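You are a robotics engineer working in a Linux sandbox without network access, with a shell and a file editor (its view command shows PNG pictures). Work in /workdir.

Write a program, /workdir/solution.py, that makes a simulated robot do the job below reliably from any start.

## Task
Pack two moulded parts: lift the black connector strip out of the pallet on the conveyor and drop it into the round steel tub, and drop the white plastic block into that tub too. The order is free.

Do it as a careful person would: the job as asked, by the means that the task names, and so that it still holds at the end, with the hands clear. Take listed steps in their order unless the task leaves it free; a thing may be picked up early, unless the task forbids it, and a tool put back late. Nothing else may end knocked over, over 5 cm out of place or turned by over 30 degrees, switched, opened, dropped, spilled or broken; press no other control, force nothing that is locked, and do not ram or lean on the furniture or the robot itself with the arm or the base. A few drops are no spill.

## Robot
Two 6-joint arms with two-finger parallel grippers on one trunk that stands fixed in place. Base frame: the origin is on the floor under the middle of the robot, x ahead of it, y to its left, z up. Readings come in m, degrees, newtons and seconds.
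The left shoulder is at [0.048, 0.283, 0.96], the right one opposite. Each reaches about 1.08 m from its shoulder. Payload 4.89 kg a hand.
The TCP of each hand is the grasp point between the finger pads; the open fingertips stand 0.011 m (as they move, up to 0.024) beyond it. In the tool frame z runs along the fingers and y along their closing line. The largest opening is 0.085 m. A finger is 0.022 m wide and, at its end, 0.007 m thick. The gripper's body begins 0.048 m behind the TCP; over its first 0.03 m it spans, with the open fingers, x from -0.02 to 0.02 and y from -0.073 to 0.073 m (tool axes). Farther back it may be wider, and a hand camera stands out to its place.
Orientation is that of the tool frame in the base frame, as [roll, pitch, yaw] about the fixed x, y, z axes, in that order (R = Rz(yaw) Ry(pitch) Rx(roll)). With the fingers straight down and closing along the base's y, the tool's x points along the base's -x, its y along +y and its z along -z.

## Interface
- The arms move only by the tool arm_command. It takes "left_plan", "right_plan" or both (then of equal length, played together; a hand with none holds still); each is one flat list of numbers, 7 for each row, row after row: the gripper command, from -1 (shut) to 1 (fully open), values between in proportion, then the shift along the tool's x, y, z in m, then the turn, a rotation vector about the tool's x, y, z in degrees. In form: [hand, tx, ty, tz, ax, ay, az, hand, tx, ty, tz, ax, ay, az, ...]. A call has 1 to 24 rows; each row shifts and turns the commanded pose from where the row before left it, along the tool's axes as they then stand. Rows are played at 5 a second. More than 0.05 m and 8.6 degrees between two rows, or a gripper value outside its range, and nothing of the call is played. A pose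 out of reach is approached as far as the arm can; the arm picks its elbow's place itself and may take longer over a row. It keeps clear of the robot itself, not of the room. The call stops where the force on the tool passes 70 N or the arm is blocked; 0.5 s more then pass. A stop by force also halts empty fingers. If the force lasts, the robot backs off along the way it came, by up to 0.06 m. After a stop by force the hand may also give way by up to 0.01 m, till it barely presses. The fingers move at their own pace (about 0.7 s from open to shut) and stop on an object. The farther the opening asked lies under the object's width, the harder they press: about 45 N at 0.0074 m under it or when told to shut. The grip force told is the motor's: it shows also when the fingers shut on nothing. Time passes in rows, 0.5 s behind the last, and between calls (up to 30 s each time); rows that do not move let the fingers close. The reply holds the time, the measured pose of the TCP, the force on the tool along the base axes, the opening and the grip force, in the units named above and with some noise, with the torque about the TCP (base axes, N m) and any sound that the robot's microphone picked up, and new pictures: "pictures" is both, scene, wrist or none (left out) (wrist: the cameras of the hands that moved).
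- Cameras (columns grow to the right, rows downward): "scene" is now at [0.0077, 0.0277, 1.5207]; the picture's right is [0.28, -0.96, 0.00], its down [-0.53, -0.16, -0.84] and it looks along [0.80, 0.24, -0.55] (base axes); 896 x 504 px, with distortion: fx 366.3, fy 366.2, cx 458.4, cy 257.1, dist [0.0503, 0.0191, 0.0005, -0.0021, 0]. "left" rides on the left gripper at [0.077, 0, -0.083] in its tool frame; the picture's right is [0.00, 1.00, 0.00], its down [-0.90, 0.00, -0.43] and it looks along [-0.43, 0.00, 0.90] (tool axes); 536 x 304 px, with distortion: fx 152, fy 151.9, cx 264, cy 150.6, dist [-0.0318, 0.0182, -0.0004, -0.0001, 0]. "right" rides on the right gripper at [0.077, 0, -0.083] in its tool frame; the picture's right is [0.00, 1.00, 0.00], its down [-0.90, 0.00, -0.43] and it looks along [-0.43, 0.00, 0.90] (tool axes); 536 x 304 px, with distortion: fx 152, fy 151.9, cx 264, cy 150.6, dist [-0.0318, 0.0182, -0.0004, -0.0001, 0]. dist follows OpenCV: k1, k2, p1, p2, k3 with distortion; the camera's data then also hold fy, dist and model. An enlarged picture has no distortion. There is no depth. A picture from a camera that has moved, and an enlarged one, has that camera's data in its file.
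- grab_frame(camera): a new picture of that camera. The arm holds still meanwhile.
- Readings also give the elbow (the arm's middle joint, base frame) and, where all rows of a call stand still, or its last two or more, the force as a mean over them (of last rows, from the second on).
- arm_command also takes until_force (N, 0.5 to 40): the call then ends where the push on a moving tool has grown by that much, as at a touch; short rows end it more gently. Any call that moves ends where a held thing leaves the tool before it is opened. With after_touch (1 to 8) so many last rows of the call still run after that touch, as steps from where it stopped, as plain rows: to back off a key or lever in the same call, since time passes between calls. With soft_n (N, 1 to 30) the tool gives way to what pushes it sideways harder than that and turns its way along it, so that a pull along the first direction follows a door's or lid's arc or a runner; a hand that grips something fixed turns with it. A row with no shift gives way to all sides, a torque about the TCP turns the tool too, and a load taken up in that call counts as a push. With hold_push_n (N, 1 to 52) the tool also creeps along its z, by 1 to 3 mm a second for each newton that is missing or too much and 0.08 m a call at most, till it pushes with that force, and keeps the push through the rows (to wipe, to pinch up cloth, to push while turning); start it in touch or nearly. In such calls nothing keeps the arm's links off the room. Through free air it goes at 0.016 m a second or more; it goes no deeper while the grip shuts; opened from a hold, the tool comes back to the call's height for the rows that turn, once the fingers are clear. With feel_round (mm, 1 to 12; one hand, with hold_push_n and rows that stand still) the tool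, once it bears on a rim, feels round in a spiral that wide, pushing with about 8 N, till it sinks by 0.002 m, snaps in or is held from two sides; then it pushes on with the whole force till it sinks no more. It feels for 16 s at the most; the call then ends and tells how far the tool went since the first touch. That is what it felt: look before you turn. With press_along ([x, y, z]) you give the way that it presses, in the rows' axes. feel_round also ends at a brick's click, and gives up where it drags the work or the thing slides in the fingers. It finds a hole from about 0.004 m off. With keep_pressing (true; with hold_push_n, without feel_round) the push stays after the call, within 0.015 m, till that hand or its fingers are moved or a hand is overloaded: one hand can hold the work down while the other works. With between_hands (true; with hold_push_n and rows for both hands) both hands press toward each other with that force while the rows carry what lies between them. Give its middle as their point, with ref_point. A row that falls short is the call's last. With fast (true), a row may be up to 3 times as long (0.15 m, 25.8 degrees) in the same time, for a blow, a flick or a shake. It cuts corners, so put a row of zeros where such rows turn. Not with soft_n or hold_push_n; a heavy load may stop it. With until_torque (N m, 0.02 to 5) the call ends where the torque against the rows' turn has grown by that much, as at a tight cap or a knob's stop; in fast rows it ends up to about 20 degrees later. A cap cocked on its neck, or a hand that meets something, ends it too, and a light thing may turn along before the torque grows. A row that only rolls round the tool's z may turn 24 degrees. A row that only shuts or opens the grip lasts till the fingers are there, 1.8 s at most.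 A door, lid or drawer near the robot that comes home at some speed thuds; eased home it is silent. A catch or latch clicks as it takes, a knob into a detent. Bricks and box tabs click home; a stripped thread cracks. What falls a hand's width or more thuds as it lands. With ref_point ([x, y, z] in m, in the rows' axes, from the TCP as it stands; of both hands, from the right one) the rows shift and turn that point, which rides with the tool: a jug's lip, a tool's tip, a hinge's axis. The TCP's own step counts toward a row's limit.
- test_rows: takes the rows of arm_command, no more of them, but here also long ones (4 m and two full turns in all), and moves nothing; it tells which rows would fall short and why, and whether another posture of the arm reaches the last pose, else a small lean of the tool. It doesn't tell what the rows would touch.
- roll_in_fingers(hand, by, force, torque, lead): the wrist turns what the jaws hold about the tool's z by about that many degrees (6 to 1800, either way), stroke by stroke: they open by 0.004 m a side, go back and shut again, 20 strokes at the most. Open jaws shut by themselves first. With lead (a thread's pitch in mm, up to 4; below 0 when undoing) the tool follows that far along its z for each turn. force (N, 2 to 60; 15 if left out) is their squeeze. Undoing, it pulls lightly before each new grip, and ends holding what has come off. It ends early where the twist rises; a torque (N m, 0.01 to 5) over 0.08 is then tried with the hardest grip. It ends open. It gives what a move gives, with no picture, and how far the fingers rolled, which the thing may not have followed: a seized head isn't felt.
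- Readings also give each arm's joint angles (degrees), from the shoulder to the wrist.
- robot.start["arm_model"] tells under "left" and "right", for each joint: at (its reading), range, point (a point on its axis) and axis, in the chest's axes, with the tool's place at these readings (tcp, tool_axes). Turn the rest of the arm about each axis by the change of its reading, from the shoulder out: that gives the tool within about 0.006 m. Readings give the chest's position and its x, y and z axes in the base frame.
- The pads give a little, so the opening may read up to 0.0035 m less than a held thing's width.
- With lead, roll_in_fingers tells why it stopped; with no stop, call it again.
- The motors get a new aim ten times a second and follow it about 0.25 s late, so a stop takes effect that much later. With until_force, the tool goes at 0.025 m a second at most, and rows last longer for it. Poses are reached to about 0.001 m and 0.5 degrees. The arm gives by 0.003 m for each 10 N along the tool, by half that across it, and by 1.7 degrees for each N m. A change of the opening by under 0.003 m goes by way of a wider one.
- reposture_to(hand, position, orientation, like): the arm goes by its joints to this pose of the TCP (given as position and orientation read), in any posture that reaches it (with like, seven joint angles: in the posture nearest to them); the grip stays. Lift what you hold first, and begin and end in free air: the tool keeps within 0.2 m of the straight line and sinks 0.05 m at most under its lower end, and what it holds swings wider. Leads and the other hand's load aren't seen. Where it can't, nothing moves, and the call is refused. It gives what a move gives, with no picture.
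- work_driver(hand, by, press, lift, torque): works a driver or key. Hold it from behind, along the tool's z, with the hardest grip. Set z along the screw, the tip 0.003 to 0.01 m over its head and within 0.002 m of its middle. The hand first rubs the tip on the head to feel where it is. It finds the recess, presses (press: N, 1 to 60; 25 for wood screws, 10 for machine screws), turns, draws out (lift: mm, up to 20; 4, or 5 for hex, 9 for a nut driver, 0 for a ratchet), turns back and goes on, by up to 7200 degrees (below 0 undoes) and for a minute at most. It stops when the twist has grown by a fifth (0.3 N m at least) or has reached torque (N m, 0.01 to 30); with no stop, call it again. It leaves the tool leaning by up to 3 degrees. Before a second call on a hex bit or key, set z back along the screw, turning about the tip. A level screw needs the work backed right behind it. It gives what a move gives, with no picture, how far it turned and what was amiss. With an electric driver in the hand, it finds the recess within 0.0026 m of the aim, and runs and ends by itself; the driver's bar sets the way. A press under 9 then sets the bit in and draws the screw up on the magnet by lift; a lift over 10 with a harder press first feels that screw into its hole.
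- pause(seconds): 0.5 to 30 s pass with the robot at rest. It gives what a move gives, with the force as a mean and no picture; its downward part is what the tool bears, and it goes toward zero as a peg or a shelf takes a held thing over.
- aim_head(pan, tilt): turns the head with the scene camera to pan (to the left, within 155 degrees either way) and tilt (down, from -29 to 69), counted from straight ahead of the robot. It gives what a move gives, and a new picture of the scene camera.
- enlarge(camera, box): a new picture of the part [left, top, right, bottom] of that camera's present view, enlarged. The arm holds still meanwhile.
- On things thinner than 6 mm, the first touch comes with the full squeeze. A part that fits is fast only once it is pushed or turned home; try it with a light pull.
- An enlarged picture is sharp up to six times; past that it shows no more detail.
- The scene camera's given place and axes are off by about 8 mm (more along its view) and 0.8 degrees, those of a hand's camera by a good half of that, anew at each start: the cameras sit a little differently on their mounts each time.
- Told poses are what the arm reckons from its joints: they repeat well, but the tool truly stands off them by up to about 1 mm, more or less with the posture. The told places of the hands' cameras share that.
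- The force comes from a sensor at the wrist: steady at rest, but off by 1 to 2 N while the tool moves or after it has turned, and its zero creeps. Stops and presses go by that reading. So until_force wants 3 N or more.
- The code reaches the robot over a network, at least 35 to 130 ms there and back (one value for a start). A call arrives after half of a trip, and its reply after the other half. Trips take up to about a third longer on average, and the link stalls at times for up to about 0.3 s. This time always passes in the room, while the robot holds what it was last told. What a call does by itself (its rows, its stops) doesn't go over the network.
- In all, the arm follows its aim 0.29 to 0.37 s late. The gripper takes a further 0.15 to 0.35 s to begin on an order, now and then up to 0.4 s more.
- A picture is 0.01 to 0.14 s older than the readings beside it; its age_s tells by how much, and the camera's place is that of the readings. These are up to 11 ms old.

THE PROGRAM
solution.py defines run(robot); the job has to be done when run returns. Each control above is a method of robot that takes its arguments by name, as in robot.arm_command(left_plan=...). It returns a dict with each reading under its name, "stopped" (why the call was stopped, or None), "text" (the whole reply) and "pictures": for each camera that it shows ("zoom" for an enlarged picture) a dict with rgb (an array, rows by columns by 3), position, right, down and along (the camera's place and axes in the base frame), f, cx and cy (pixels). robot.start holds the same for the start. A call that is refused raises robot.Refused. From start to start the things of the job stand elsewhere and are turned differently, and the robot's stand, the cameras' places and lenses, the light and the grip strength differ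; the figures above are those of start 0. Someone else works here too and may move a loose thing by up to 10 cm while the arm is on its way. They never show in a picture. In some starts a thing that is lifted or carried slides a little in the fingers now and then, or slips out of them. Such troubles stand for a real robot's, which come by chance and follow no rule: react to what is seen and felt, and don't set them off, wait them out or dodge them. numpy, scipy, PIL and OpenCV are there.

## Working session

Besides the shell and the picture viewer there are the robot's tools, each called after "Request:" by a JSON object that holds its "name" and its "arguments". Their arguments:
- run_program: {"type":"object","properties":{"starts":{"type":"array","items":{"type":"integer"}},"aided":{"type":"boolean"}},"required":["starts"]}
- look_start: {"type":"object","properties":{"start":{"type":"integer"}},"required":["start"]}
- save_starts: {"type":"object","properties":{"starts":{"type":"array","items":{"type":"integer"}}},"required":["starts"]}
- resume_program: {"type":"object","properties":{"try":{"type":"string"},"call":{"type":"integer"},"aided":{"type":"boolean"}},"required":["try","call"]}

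Start 0 reads:
clock: 0.0
left_position: [0.5038, 0.2473, 1.2236]
left_orientation: [-180.0, 0.0, -180.0]
left_ft_force: [0.0, 0.0, 0.0]
left_moment: [0.0, 0.0, 0.0]
left_opening: 0.0853
left_grasp_force: 0.1
left_joint angles: [4.9, -3.6, 0.0, 81.6, 78.0, 90.0, 4.9]
left_elbow: [0.0331, 0.4152, 1.3841]
right_position: [0.3808, -0.0742, 1.2529]
right_orientation: [180.0, 0.0, -180.0]
right_ft_force: [0.0, 0.0, 0.0]
right_moment: [0.0, 0.0, 0.0]
right_opening: 0.0853
right_grasp_force: 0.2
right_joint angles: [30.7, -3.1, 0.0, 76.7, 73.5, 90.0, 30.7]
right_elbow: [0.0362, -0.4259, 1.3841]
chest position: [0.0, 0.0001, 0.9601]
chest axes: [[1.0, -0.0004, 0.0], [0.0004, 1.0, 0.0], [0.0, 0.0, 1.0]]
head pan, tilt: [16.5, 33.3]
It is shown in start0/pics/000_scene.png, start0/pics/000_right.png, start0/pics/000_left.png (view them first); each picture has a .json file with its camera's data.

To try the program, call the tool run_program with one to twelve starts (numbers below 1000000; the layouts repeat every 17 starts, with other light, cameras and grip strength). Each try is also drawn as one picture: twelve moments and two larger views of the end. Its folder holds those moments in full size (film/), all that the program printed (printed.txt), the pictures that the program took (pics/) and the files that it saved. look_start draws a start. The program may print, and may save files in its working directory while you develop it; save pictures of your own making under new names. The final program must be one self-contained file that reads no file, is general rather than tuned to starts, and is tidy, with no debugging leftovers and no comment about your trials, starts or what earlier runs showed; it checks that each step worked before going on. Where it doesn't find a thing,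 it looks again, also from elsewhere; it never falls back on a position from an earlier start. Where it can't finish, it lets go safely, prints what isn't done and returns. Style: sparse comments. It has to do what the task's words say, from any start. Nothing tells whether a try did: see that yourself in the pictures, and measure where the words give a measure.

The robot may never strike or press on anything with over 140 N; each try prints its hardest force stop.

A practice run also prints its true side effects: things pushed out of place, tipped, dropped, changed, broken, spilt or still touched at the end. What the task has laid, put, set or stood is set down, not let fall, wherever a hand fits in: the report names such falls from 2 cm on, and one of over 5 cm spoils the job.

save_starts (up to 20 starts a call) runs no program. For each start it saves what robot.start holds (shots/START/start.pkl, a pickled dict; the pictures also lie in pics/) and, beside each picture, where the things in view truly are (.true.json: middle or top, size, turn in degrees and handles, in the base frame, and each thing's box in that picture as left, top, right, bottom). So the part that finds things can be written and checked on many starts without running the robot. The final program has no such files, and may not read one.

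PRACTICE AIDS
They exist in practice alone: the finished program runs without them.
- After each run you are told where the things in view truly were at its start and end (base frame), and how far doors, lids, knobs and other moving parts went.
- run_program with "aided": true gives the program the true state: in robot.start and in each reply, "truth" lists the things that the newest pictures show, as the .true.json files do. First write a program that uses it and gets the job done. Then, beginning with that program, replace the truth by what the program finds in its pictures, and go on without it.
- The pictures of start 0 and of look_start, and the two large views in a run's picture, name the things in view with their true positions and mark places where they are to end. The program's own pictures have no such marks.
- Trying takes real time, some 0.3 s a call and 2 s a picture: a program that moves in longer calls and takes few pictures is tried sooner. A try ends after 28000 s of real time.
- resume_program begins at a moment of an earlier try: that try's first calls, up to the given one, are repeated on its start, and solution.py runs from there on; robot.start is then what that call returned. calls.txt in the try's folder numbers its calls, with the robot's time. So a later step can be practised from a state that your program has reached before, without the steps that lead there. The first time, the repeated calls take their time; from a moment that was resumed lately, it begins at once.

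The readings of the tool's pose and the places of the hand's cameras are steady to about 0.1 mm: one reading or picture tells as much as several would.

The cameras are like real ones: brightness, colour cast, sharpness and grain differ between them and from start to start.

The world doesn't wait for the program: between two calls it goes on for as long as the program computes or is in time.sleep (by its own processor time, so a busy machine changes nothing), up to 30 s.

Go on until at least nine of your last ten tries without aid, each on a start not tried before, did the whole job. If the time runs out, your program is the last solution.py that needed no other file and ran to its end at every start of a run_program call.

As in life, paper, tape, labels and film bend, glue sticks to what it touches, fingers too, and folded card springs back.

```bash
cd /workdir; ls -laR . | head -50; cat start0/pics/*.json; nproc; python3 -c "import cv2, scipy, numpy, sys; print(cv2.__version__, scipy.__version__, numpy.__version__, sys.version)"
```

```text
.:
total 16
drwxr-xr-x  4 agent agent 4096 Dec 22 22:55 .
drwxr-xr-x 22 root  root  4096 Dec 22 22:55 ..
drwxr-xr-x  2 agent agent 4096 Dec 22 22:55 pics
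drwxr-xr-x  3 agent agent 4096 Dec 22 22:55 start0

./pics:
total 8
drwxr-xr-x 2 agent agent 4096 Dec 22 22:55 .
drwxr-xr-x 4 agent agent 4096 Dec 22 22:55 ..

./start0:
total 12
drwxr-xr-x 3 agent agent 4096 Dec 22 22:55 .
drwxr-xr-x 4 agent agent 4096 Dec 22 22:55 ..
drwxr-xr-x 2 agent agent 4096 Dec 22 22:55 pics

./start0/pics:
total 952
drwxr-xr-x 2 agent agent   4096 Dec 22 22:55 .
drwxr-xr-x 3 agent agent   4096 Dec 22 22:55 ..
-rw-r--r-- 1 agent agent    275 Jan  1  1970 000_left.json
-rw-r--r-- 1 agent agent 191427 Jan  1  1970 000_left.png
-rw-r--r-- 1 agent agent    277 Jan  1  1970 000_right.json
-rw-r--r-- 1 agent agent 193109 Jan  1  1970 000_right.png
-rw-r--r-- 1 agent agent    276 Jan  1  1970 000_scene.json
-rw-r--r-- 1 agent agent 563036 Jan  1  1970 000_scene.png
{"position": [0.426, 0.2478, 1.3081], "right": [0.0016, 1.0, 0.0005], "down": [0.9026, -0.0018, 0.4306], "along": [0.4306, -0.0002, -0.9026], "f": 152.0, "cx": 264.0, "cy": 150.6, "fy": 151.9, "dist": [-0.0318, 0.0182, -0.0004, -0.0001, 0], "model": "radial", "age_s": 0.026}{"position": [0.3033, -0.0746, 1.3362], "right": [0.002, 1.0, -0.0011], "down": [0.9028, -0.0013, 0.4302], "along": [0.4302, -0.0018, -0.9028], "f": 152.0, "cx": 264.0, "cy": 150.6, "fy": 151.9, "dist": [-0.0318, 0.0182, -0.0004, -0.0001, 0], "model": "radial", "age_s": 0.036}{"position": [0.0077, 0.0277, 1.5207], "right": [0.2829, -0.9592, 0.0], "down": [-0.5264, -0.1552, -0.8359], "along": [0.8018, 0.2364, -0.5488], "f": 366.3, "cx": 458.4, "cy": 257.1, "fy": 366.2, "dist": [0.0503, 0.0191, 0.0005, -0.0021, 0], "model": "radial", "age_s": 0.026}2
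4.12.0 1.16.1 2.3.5 3.13.15 (main, Aug  5 2026, 12:25:43) [GCC 15.3.0]
```

View /workdir/start0/pics/000_scene.png

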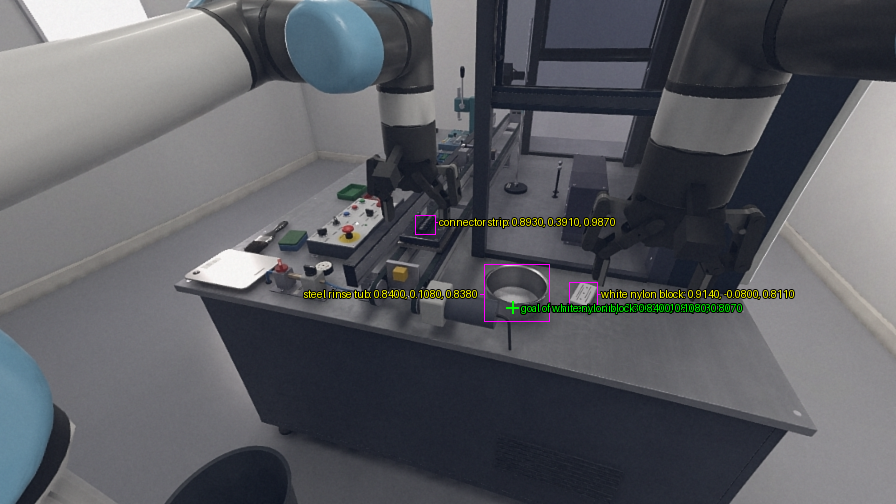

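View /workdir/start0/pics/000_right.png

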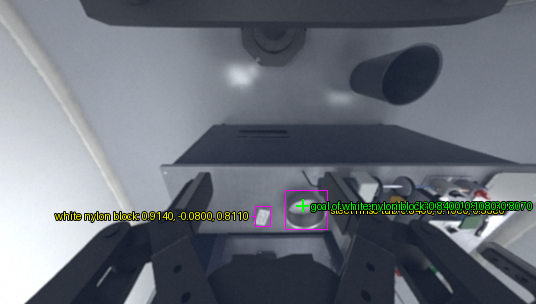

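View /workdir/start0/pics/000_left.png

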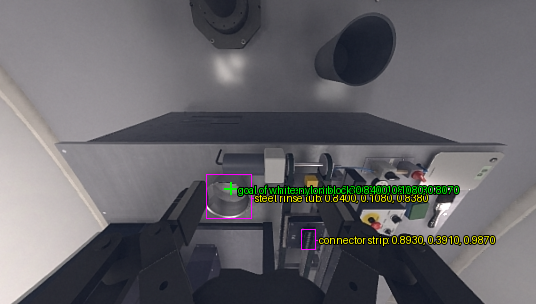

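Request:
{"name": "save_starts", "arguments": {"starts": [0,1,2,3,4,5,6,7,8,9,10,11,12,13,14,15,16]}}

```text
shots/0: start.pkl, pics/000_scene.true.json, pics/000_right.true.json, pics/000_left.true.json
shots/1: start.pkl, pics/000_scene.true.json, pics/000_right.true.json, pics/000_left.true.json
shots/2: start.pkl, pics/000_scene.true.json, pics/000_right.true.json, pics/000_left.true.json
shots/3: start.pkl, pics/000_scene.true.json, pics/000_right.true.json, pics/000_left.true.json
shots/4: start.pkl, pics/000_scene.true.json, pics/000_right.true.json, pics/000_left.true.json
shots/5: start.pkl, pics/000_scene.true.json, pics/000_right.true.json, pics/000_left.true.json
shots/6: start.pkl, pics/000_scene.true.json, pics/000_right.true.json, pics/000_left.true.json
shots/7: start.pkl, pics/000_scene.true.json, pics/000_right.true.json, pics/000_left.true.json
shots/8: start.pkl, pics/000_scene.true.json, pics/000_right.true.json, pics/000_left.true.json
shots/9: start.pkl, pics/000_scene.true.json, pics/000_right.true.json, pics/000_left.true.json
shots/10: start.pkl, pics/000_scene.true.json, pics/000_right.true.json, pics/000_left.true.json
shots/11: start.pkl, pics/000_scene.true.json, pics/000_right.true.json, pics/000_left.true.json
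shots/12: start.pkl, pics/000_scene.true.json, pics/000_right.true.json, pics/000_left.true.json
shots/13: start.pkl, pics/000_scene.true.json, pics/000_right.true.json, pics/000_left.true.json
shots/14: start.pkl, pics/000_scene.true.json, pics/000_right.true.json, pics/000_left.true.json
shots/15: start.pkl, pics/000_scene.true.json, pics/000_right.true.json, pics/000_left.true.json
shots/16: start.pkl, pics/000_scene.true.json, pics/000_right.true.json, pics/000_left.true.json
```

```bash
cd /workdir; ls shots/0 shots/0/pics; cat shots/0/pics/000_scene.true.json; echo; python3 -c "
import pickle,json
s=pickle.load(open('shots/0/start.pkl','rb'))
for k,v in s.items():
    if k=='pictures':
        for c,p in v.items(): print(c,{a:(b if a!='rgb' else b.shape) for a,b in p.items()})
    else: print(k,':',v)
"
```

```text
shots/0:
pics
start.pkl

shots/0/pics:
000_left.json
000_left.png
000_left.true.json
000_right.json
000_right.png
000_right.true.json
000_scene.json
000_scene.png
000_scene.true.json
{"time_s": 0.0, "things": [{"name": "connector strip", "centre": [0.893, 0.391, 0.987], "size": [0.088, 0.03, 0.015], "yaw": -180.0, "tilt": 0, "foot_top_z": [0.98, 0.995], "box": [415, 215, 435, 234]}, {"name": "steel rinse tub", "centre": [0.84, 0.108, 0.838], "size": [0.18, 0.175, 0.076], "yaw": 173.0, "tilt": 0, "foot_top_z": [0.8, 0.876], "box": [484, 264, 549, 321]}, {"name": "white nylon block", "centre": [0.914, -0.08, 0.811], "size": [0.103, 0.05, 0.022], "yaw": 164.0, "tilt": 0, "foot_top_z": [0.8, 0.822], "box": [569, 282, 597, 311]}]}
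stopped : None
text : clock: 0.0
left_position: [0.5038, 0.2473, 1.2236]
left_orientation: [-180.0, 0.0, -180.0]
left_ft_force: [0.0, 0.0, 0.0]
left_moment: [0.0, 0.0, 0.0]
left_opening: 0.0853
left_grasp_force: 0.1
left_joint angles: [4.9, -3.6, 0.0, 81.6, 78.0, 90.0, 4.9]
left_elbow: [0.0331, 0.4152, 1.3841]
right_position: [0.3808, -0.0742, 1.2529]
right_orientation: [180.0, 0.0, -180.0]
right_ft_force: [0.0, 0.0, 0.0]
right_moment: [0.0, 0.0, 0.0]
right_opening: 0.0853
right_grasp_force: 0.2
right_joint angles: [30.7, -3.1, 0.0, 76.7, 73.5, 90.0, 30.7]
right_elbow: [0.0362, -0.4259, 1.3841]
chest position: [0.0, 0.0001, 0.9601]
chest axes: [[1.0, -0.0004, 0.0], [0.0004, 1.0, 0.0], [0.0, 0.0, 1.0]]
head pan, tilt: [16.5, 33.3]
clock : 0.0
left_position : [0.5038, 0.2473, 1.2236]
left_orientation : [-180.0, 0.0, -180.0]
left_ft_force : [0.0, 0.0, 0.0]
left_moment : [0.0, 0.0, 0.0]
left_opening : 0.0853
left_grasp_force : 0.1
left_joint angles : [4.9, -3.6, 0.0, 81.6, 78.0, 90.0, 4.9]
left_elbow : [0.0331, 0.4152, 1.3841]
right_position : [0.3808, -0.0742, 1.2529]
right_orientation : [180.0, 0.0, -180.0]
right_ft_force : [0.0, 0.0, 0.0]
right_moment : [0.0, 0.0, 0.0]
right_opening : 0.0853
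right_grasp_force : 0.2
right_joint angles : [30.7, -3.1, 0.0, 76.7, 73.5, 90.0, 30.7]
right_elbow : [0.0362, -0.4259, 1.3841]
chest position : [0.0, 0.0001, 0.9601]
chest axes : [[1.0, -0.0004, 0.0], [0.0004, 1.0, 0.0], [0.0, 0.0, 1.0]]
head pan, tilt : [16.5, 33.3]
scene {'position': array([0.0077, 0.0277, 1.5207]), 'right': array([ 0.2829, -0.9592,  0.    ]), 'down': array([-0.5264, -0.1552, -0.8359]), 'along': array([ 0.8018,  0.2364, -0.5488]), 'f': 366.3, 'cx': 458.4, 'cy': 257.1, 'fy': 366.2, 'dist': array([ 0.0503,  0.0191,  0.0005, -0.0021,  0.    ]), 'model': 'radial', 'age_s': 0.026, 'rgb': (504, 896, 3)}
right {'position': array([ 0.3033, -0.0746,  1.3362]), 'right': array([ 0.002 ,  1.    , -0.0011]), 'down': array([ 0.9028, -0.0013,  0.4302]), 'along': array([ 0.4302, -0.0018, -0.9028]), 'f': 152.0, 'cx': 264.0, 'cy': 150.6, 'fy': 151.9, 'dist': array([-0.0318,  0.0182, -0.0004, -0.0001,  0.    ]), 'model': 'radial', 'age_s': 0.036, 'rgb': (304, 536, 3)}
left {'position': array([0.426 , 0.2478, 1.3081]), 'right': array([1.6e-03, 1.0e+00, 5.0e-04]), 'down': array([ 0.9026, -0.0018,  0.4306]), 'along': array([ 4.306e-01, -2.000e-04, -9.026e-01]), 'f': 152.0, 'cx': 264.0, 'cy': 150.6, 'fy': 151.9, 'dist': array([-0.0318,  0.0182, -0.0004, -0.0001,  0.    ]), 'model': 'radial', 'age_s': 0.026, 'rgb': (304, 536, 3)}
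arm_model : {'left': {'at': [4.89, -3.6, 0.0, 81.58, 77.98, 90.02, 4.9], 'range': [[-170.0, 170.0], [-95.0, 112.0], [0.0, 0.0], [2.0, 164.0], [-66.0, 273.0], [-170.0, 170.0], [-175.0, 175.0]], 'point': [[0.06, 0.42, 0.0], [0.0482, 0.2825, 0.0], [0.0482, 0.2825, 0.0], [0.0328, 0.4153, 0.4242], [0.4148, 0.3826, 0.5058], [0.404, 0.2561, 0.5058], [0.5036, 0.2476, 0.4058]], 'axis': [[0.0, 0.0, -1.0], [0.0853, 0.9964, 0.0], [0.0, 0.0, 0.0], [0.0853, 0.9964, 0.0], [-0.0853, -0.9964, 0.0], [0.9964, -0.0853, -0.0001], [0.0, -0.0003, 1.0]], 'slides': [False, False, False, False, False, False, False], 'tcp': [0.5036, 0.2476, 0.2637], 'tool_axes': [[-1.0, -0.0002, 0.0], [-0.0002, 1.0, 0.0003], [0.0, 0.0003, -1.0]]}, 'right': {'at': [30.68, -3.15, 0.0, 76.72, 73.53, 90.03, 30.68], 'range': [[-170.0, 170.0], [-95.0, 112.0], [0.0, 0.0], [2.0, 164.0], [-66.0, 273.0], [-170.0, 170.0], [-175.0, 175.0]], 'point': [[0.06, -0.42, 0.0], [-0.0104, -0.3013, 0.0], [-0.0104, -0.3013, 0.0], [0.0364, -0.4259, 0.4244], [0.3597, -0.234, 0.5352], [0.2949, -0.1248, 0.5352], [0.3809, -0.0739, 0.4351]], 'axis': [[0.0, 0.0, 1.0], [-0.5103, 0.86, 0.0], [0.0, 0.0, 0.0], [-0.5103, 0.86, 0.0], [0.5103, -0.86, 0.0], [-0.86, -0.5103, 0.0008], [-0.0004, -0.0009, -1.0]], 'slides': [False, False, False, False, False, False, False], 'tcp': [0.3808, -0.074, 0.2931], 'tool_axes': [[-1.0, 0.0001, 0.0004], [0.0001, 1.0, -0.0009], [-0.0004, -0.0009, -1.0]]}}
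```

```bash
cd /workdir; python3 -c "
import pickle,json
for i in range(17):
    s=pickle.load(open(f'shots/{i}/start.pkl','rb'))
    print(i,s['left_position'],s['left_orientation'],s['right_position'],s['right_orientation'],s['head pan, tilt'],s['chest position'],s['pictures']['scene']['f'],s['pictures']['left']['f'])
    seen={}
    for c in ['scene','left','right']:
        for t in json.load(open(f'shots/{i}/pics/000_{c}.true.json'))['things']:
            seen.setdefault(t['name'],[t,[]])[1].append(c)
    for n,(t,c) in seen.items(): print('    ',n,t['centre'],t['size'],t['yaw'],t['tilt'],t['foot_top_z'],c)
"
python3 -c "
import cv2,numpy as np
for k in range(3):
    ims=[cv2.imread(f'/workdir/shots/{i}/pics/000_scene.png') for i in range(k*6,min(17,k*6+6))]
    while len(ims)<6: ims.append(ims[0]*0)
    cv2.imwrite(f'/workdir/pics/m{k}.png',np.vstack([np.hstack(ims[j:j+2]) for j in (0,2,4)]))
"
```

```text
0 [0.5038, 0.2473, 1.2236] [-180.0, 0.0, -180.0] [0.3808, -0.0742, 1.2529] [180.0, 0.0, -180.0] [16.5, 33.3] [0.0, 0.0001, 0.9601] 366.3 152.0
     connector strip [0.893, 0.391, 0.987] [0.088, 0.03, 0.015] -180.0 0 [0.98, 0.995] ['scene', 'left', 'right']
     steel rinse tub [0.84, 0.108, 0.838] [0.18, 0.175, 0.076] 173.0 0 [0.8, 0.876] ['scene', 'left', 'right']
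     white nylon block [0.914, -0.08, 0.811] [0.103, 0.05, 0.022] 164.0 0 [0.8, 0.822] ['scene', 'left', 'right']
1 [0.46, 0.32, 1.2642] [180.0, 0.0, 179.9] [0.4679, -0.0783, 1.1807] [180.0, 0.0, 179.9] [4.4, 32.9] [-0.0, 0.0, 0.9601] 304.5 152.0
     connector strip [0.893, 0.391, 0.987] [0.088, 0.03, 0.015] -180.0 0 [0.98, 0.995] ['scene', 'left', 'right']
     steel rinse tub [0.862, 0.157, 0.838] [0.18, 0.175, 0.076] -19.0 0 [0.8, 0.876] ['scene', 'left', 'right']
     white nylon block [0.871, -0.117, 0.811] [0.103, 0.05, 0.022] 140.0 0 [0.8, 0.822] ['scene', 'left', 'right']
2 [0.5216, 0.2056, 1.2037] [180.0, 0.0, 180.0] [0.4637, -0.3153, 1.1909] [180.0, 0.0, 180.0] [9.8, 47.1] [-0.0, 0.0002, 0.9601] 303.8 152.0
     connector strip [0.842, 0.191, 0.987] [0.088, 0.03, 0.015] -180.0 0 [0.98, 0.995] ['scene', 'left', 'right']
     steel rinse tub [0.72, -0.132, 0.838] [0.18, 0.175, 0.076] 78.0 0 [0.8, 0.876] ['scene', 'left', 'right']
     white nylon block [0.728, -0.321, 0.811] [0.103, 0.05, 0.022] 76.0 0 [0.8, 0.822] ['scene', 'left', 'right']
     workpiece pallet [0.85, 0.184, 0.959] [0.162, 0.132, 0.051] -180.0 0 [0.933, 0.984] ['scene', 'left', 'right']
3 [0.5181, 0.2143, 1.1989] [180.0, 0.0, -180.0] [0.4614, -0.1084, 1.218] [180.0, 0.1, -180.0] [9.2, 37.8] [0.0001, 0.0001, 0.9598] 319.5 152.0
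     connector strip [0.893, 0.341, 0.987] [0.088, 0.03, 0.015] -180.0 0 [0.98, 0.995] ['scene', 'left', 'right']
     steel rinse tub [0.907, 0.01, 0.838] [0.18, 0.175, 0.076] 118.0 0 [0.8, 0.876] ['scene', 'left', 'right']
     white nylon block [0.673, -0.148, 0.811] [0.103, 0.05, 0.022] 91.0 0 [0.8, 0.822] ['scene', 'left', 'right']
4 [0.379, 0.6218, 1.2717] [-179.9, 0.0, 179.9] [0.5263, -0.1937, 1.19] [-180.0, 0.0, 179.9] [-4.3, 39.4] [0.0001, 0.0001, 0.9601] 320.9 152.0
     connector strip [0.843, 0.291, 0.987] [0.088, 0.03, 0.015] -180.0 0 [0.98, 0.995] ['scene', 'left', 'right']
     steel rinse tub [0.745, 0.036, 0.838] [0.18, 0.175, 0.076] -38.0 0 [0.8, 0.876] ['scene', 'left', 'right']
     white nylon block [0.886, -0.287, 0.811] [0.103, 0.05, 0.022] 77.0 0 [0.8, 0.822] ['scene', 'left', 'right']
5 [0.3831, 0.6332, 1.2035] [180.0, 0.0, -179.9] [0.4559, -0.1303, 1.2323] [-180.0, 0.0, 180.0] [10.1, 35.5] [0.0001, -0.0, 0.9599] 387.2 152.0
     connector strip [0.893, 0.391, 0.987] [0.088, 0.03, 0.015] -180.0 0 [0.98, 0.995] ['scene', 'left', 'right']
     steel rinse tub [0.927, 0.06, 0.838] [0.18, 0.175, 0.076] 112.0 0 [0.8, 0.876] ['scene', 'left', 'right']
     white nylon block [0.901, -0.29, 0.811] [0.103, 0.05, 0.022] -100.0 0 [0.8, 0.822] ['scene', 'left', 'right']
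6 [0.3535, 0.6636, 1.235] [-180.0, 0.0, 180.0] [0.4597, -0.1159, 1.2026] [-180.0, -0.1, 179.9] [9.5, 44.3] [-0.0001, -0.0002, 0.9599] 313.2 152.0
     connector strip [0.893, 0.391, 0.987] [0.088, 0.03, 0.015] -180.0 0 [0.98, 0.995] ['scene', 'left', 'right']
     steel rinse tub [0.945, 0.194, 0.838] [0.18, 0.175, 0.076] -25.0 0 [0.8, 0.876] ['scene', 'left', 'right']
     white nylon block [0.962, -0.145, 0.811] [0.103, 0.05, 0.022] -143.0 0 [0.8, 0.822] ['scene', 'left', 'right']
7 [0.4902, 0.2717, 1.2396] [180.0, 0.1, 179.8] [0.4581, -0.1225, 1.2276] [180.0, 0.0, 179.9] [14.9, 44.9] [0.0001, 0.0, 0.96] 338.0 152.0
     connector strip [0.893, 0.341, 0.987] [0.088, 0.03, 0.015] -180.0 0 [0.98, 0.995] ['scene', 'left', 'right']
     steel rinse tub [0.912, 0.173, 0.838] [0.18, 0.175, 0.076] -104.0 0 [0.8, 0.876] ['scene', 'left', 'right']
     white nylon block [0.845, -0.239, 0.811] [0.103, 0.05, 0.022] -129.0 0 [0.8, 0.822] ['scene', 'left', 'right']
8 [0.3764, 0.0934, 1.2287] [-180.0, 0.0, 179.9] [0.5729, -0.299, 1.1973] [-180.0, 0.0, 180.0] [-13.3, 55.2] [-0.0, -0.0002, 0.9601] 304.8 152.0
     connector strip [0.843, 0.391, 0.987] [0.088, 0.03, 0.015] -180.0 0 [0.98, 0.995] ['scene', 'left', 'right']
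     steel rinse tub [0.69, -0.197, 0.838] [0.18, 0.175, 0.076] -141.0 0 [0.8, 0.876] ['scene', 'left', 'right']
     white nylon block [0.759, -0.428, 0.811] [0.103, 0.05, 0.022] -171.0 0 [0.8, 0.822] ['scene', 'left', 'right']
9 [0.4612, 0.3182, 1.2585] [180.0, 0.1, 179.9] [0.3792, -0.0844, 1.2469] [180.0, -0.1, 179.9] [19.1, 30.0] [0.0, -0.0, 0.9599] 319.0 152.0
     connector strip [0.893, 0.391, 0.987] [0.088, 0.03, 0.015] -180.0 0 [0.98, 0.995] ['scene', 'left', 'right']
     steel rinse tub [0.855, 0.161, 0.838] [0.18, 0.175, 0.076] 133.0 0 [0.8, 0.876] ['scene', 'left', 'right']
     white nylon block [0.968, -0.211, 0.811] [0.103, 0.05, 0.022] -79.0 0 [0.8, 0.822] ['scene', 'left', 'right']
10 [0.5385, 0.3694, 1.2141] [-180.0, 0.0, 180.0] [0.4659, -0.0866, 1.2011] [-180.0, 0.1, -180.0] [21.0, 31.2] [-0.0002, 0.0, 0.9602] 304.1 152.0
     connector strip [0.843, 0.391, 0.987] [0.088, 0.03, 0.015] -180.0 0 [0.98, 0.995] ['scene', 'left', 'right']
     steel rinse tub [0.878, 0.177, 0.838] [0.18, 0.175, 0.076] 12.0 0 [0.8, 0.876] ['scene', 'left', 'right']
     white nylon block [0.621, -0.104, 0.811] [0.103, 0.05, 0.022] -110.0 0 [0.8, 0.822] ['scene', 'left', 'right']
     workpiece pallet [0.85, 0.384, 0.959] [0.162, 0.132, 0.051] 180.0 0 [0.933, 0.984] ['scene', 'left', 'right']
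11 [0.4838, 0.2835, 1.2003] [180.0, 0.0, 180.0] [0.5243, -0.1991, 1.1929] [-180.0, 0.0, 179.9] [14.7, 42.8] [-0.0001, 0.0001, 0.9598] 321.1 152.0
     connector strip [0.893, 0.291, 0.987] [0.088, 0.03, 0.015] -180.0 0 [0.98, 0.995] ['scene', 'left', 'right']
     steel rinse tub [0.783, 0.069, 0.838] [0.18, 0.175, 0.076] 47.0 0 [0.8, 0.876] ['scene', 'left', 'right']
     white nylon block [0.924, -0.273, 0.811] [0.103, 0.05, 0.022] -119.0 0 [0.8, 0.822] ['scene', 'left', 'right']
12 [0.4788, 0.2919, 1.2013] [-180.0, 0.0, 180.0] [0.4461, -0.1616, 1.2095] [-180.0, 0.1, 180.0] [17.3, 27.0] [-0.0, -0.0, 0.9599] 407.8 152.0
     connector strip [0.892, 0.341, 0.987] [0.088, 0.03, 0.015] -180.0 0 [0.98, 0.995] ['scene', 'left', 'right']
     steel rinse tub [0.908, 0.04, 0.838] [0.18, 0.175, 0.076] 15.0 0 [0.8, 0.876] ['scene', 'left', 'right']
     white nylon block [0.896, -0.209, 0.811] [0.103, 0.05, 0.022] 179.0 0 [0.8, 0.822] ['scene', 'left', 'right']
13 [0.4444, 0.3416, 1.2498] [180.0, 0.0, -180.0] [0.3834, -0.0587, 1.241] [180.0, -0.1, -180.0] [-1.2, 24.0] [-0.0001, 0.0001, 0.9599] 315.4 152.0
     connector strip [0.893, 0.391, 0.987] [0.088, 0.03, 0.015] -180.0 0 [0.98, 0.995] ['scene', 'left', 'right']
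     steel rinse tub [0.95, 0.158, 0.838] [0.18, 0.175, 0.076] -95.0 0 [0.8, 0.876] ['scene', 'left', 'right']
     white nylon block [0.882, -0.07, 0.811] [0.103, 0.05, 0.022] -22.0 0 [0.8, 0.822] ['scene', 'left', 'right']
14 [0.4919, 0.2692, 1.2384] [180.0, 0.0, 180.0] [0.459, -0.1208, 1.2254] [180.0, 0.0, 179.9] [13.1, 25.1] [-0.0002, -0.0, 0.9601] 308.1 152.0
     connector strip [0.893, 0.341, 0.987] [0.088, 0.03, 0.015] -180.0 0 [0.98, 0.995] ['scene', 'left', 'right']
     steel rinse tub [0.817, 0.108, 0.838] [0.18, 0.175, 0.076] -166.0 0 [0.8, 0.876] ['scene', 'left', 'right']
     white nylon block [0.828, -0.129, 0.811] [0.103, 0.05, 0.022] 125.0 0 [0.8, 0.822] ['scene', 'left', 'right']
15 [0.4482, 0.1575, 1.2229] [180.0, 0.0, -180.0] [0.4169, -0.2259, 1.2785] [180.0, 0.0, 179.9] [-3.5, 34.9] [-0.0001, -0.0003, 0.96] 404.6 152.0
     connector strip [0.843, 0.291, 0.987] [0.088, 0.03, 0.015] -180.0 0 [0.98, 0.995] ['scene', 'left', 'right']
     steel rinse tub [0.766, 0.01, 0.838] [0.18, 0.175, 0.076] 70.0 0 [0.8, 0.876] ['scene', 'left', 'right']
     white nylon block [0.831, -0.426, 0.811] [0.103, 0.05, 0.022] -36.0 0 [0.8, 0.822] ['scene', 'left', 'right']
16 [0.4506, 0.1484, 1.2409] [-180.0, -0.1, -180.0] [0.4137, -0.2312, 1.271] [-179.9, 0.0, -179.9] [-3.5, 32.6] [-0.0001, -0.0002, 0.9602] 410.8 152.0
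     connector strip [0.893, 0.291, 0.987] [0.088, 0.03, 0.015] -180.0 0 [0.98, 0.995] ['scene', 'left', 'right']
     steel rinse tub [0.76, -0.188, 0.838] [0.18, 0.175, 0.076] 56.0 0 [0.8, 0.876] ['scene', 'left', 'right']
     white nylon block [0.757, -0.399, 0.811] [0.103, 0.05, 0.022] 111.0 0 [0.8, 0.822] ['scene', 'left', 'right']
```

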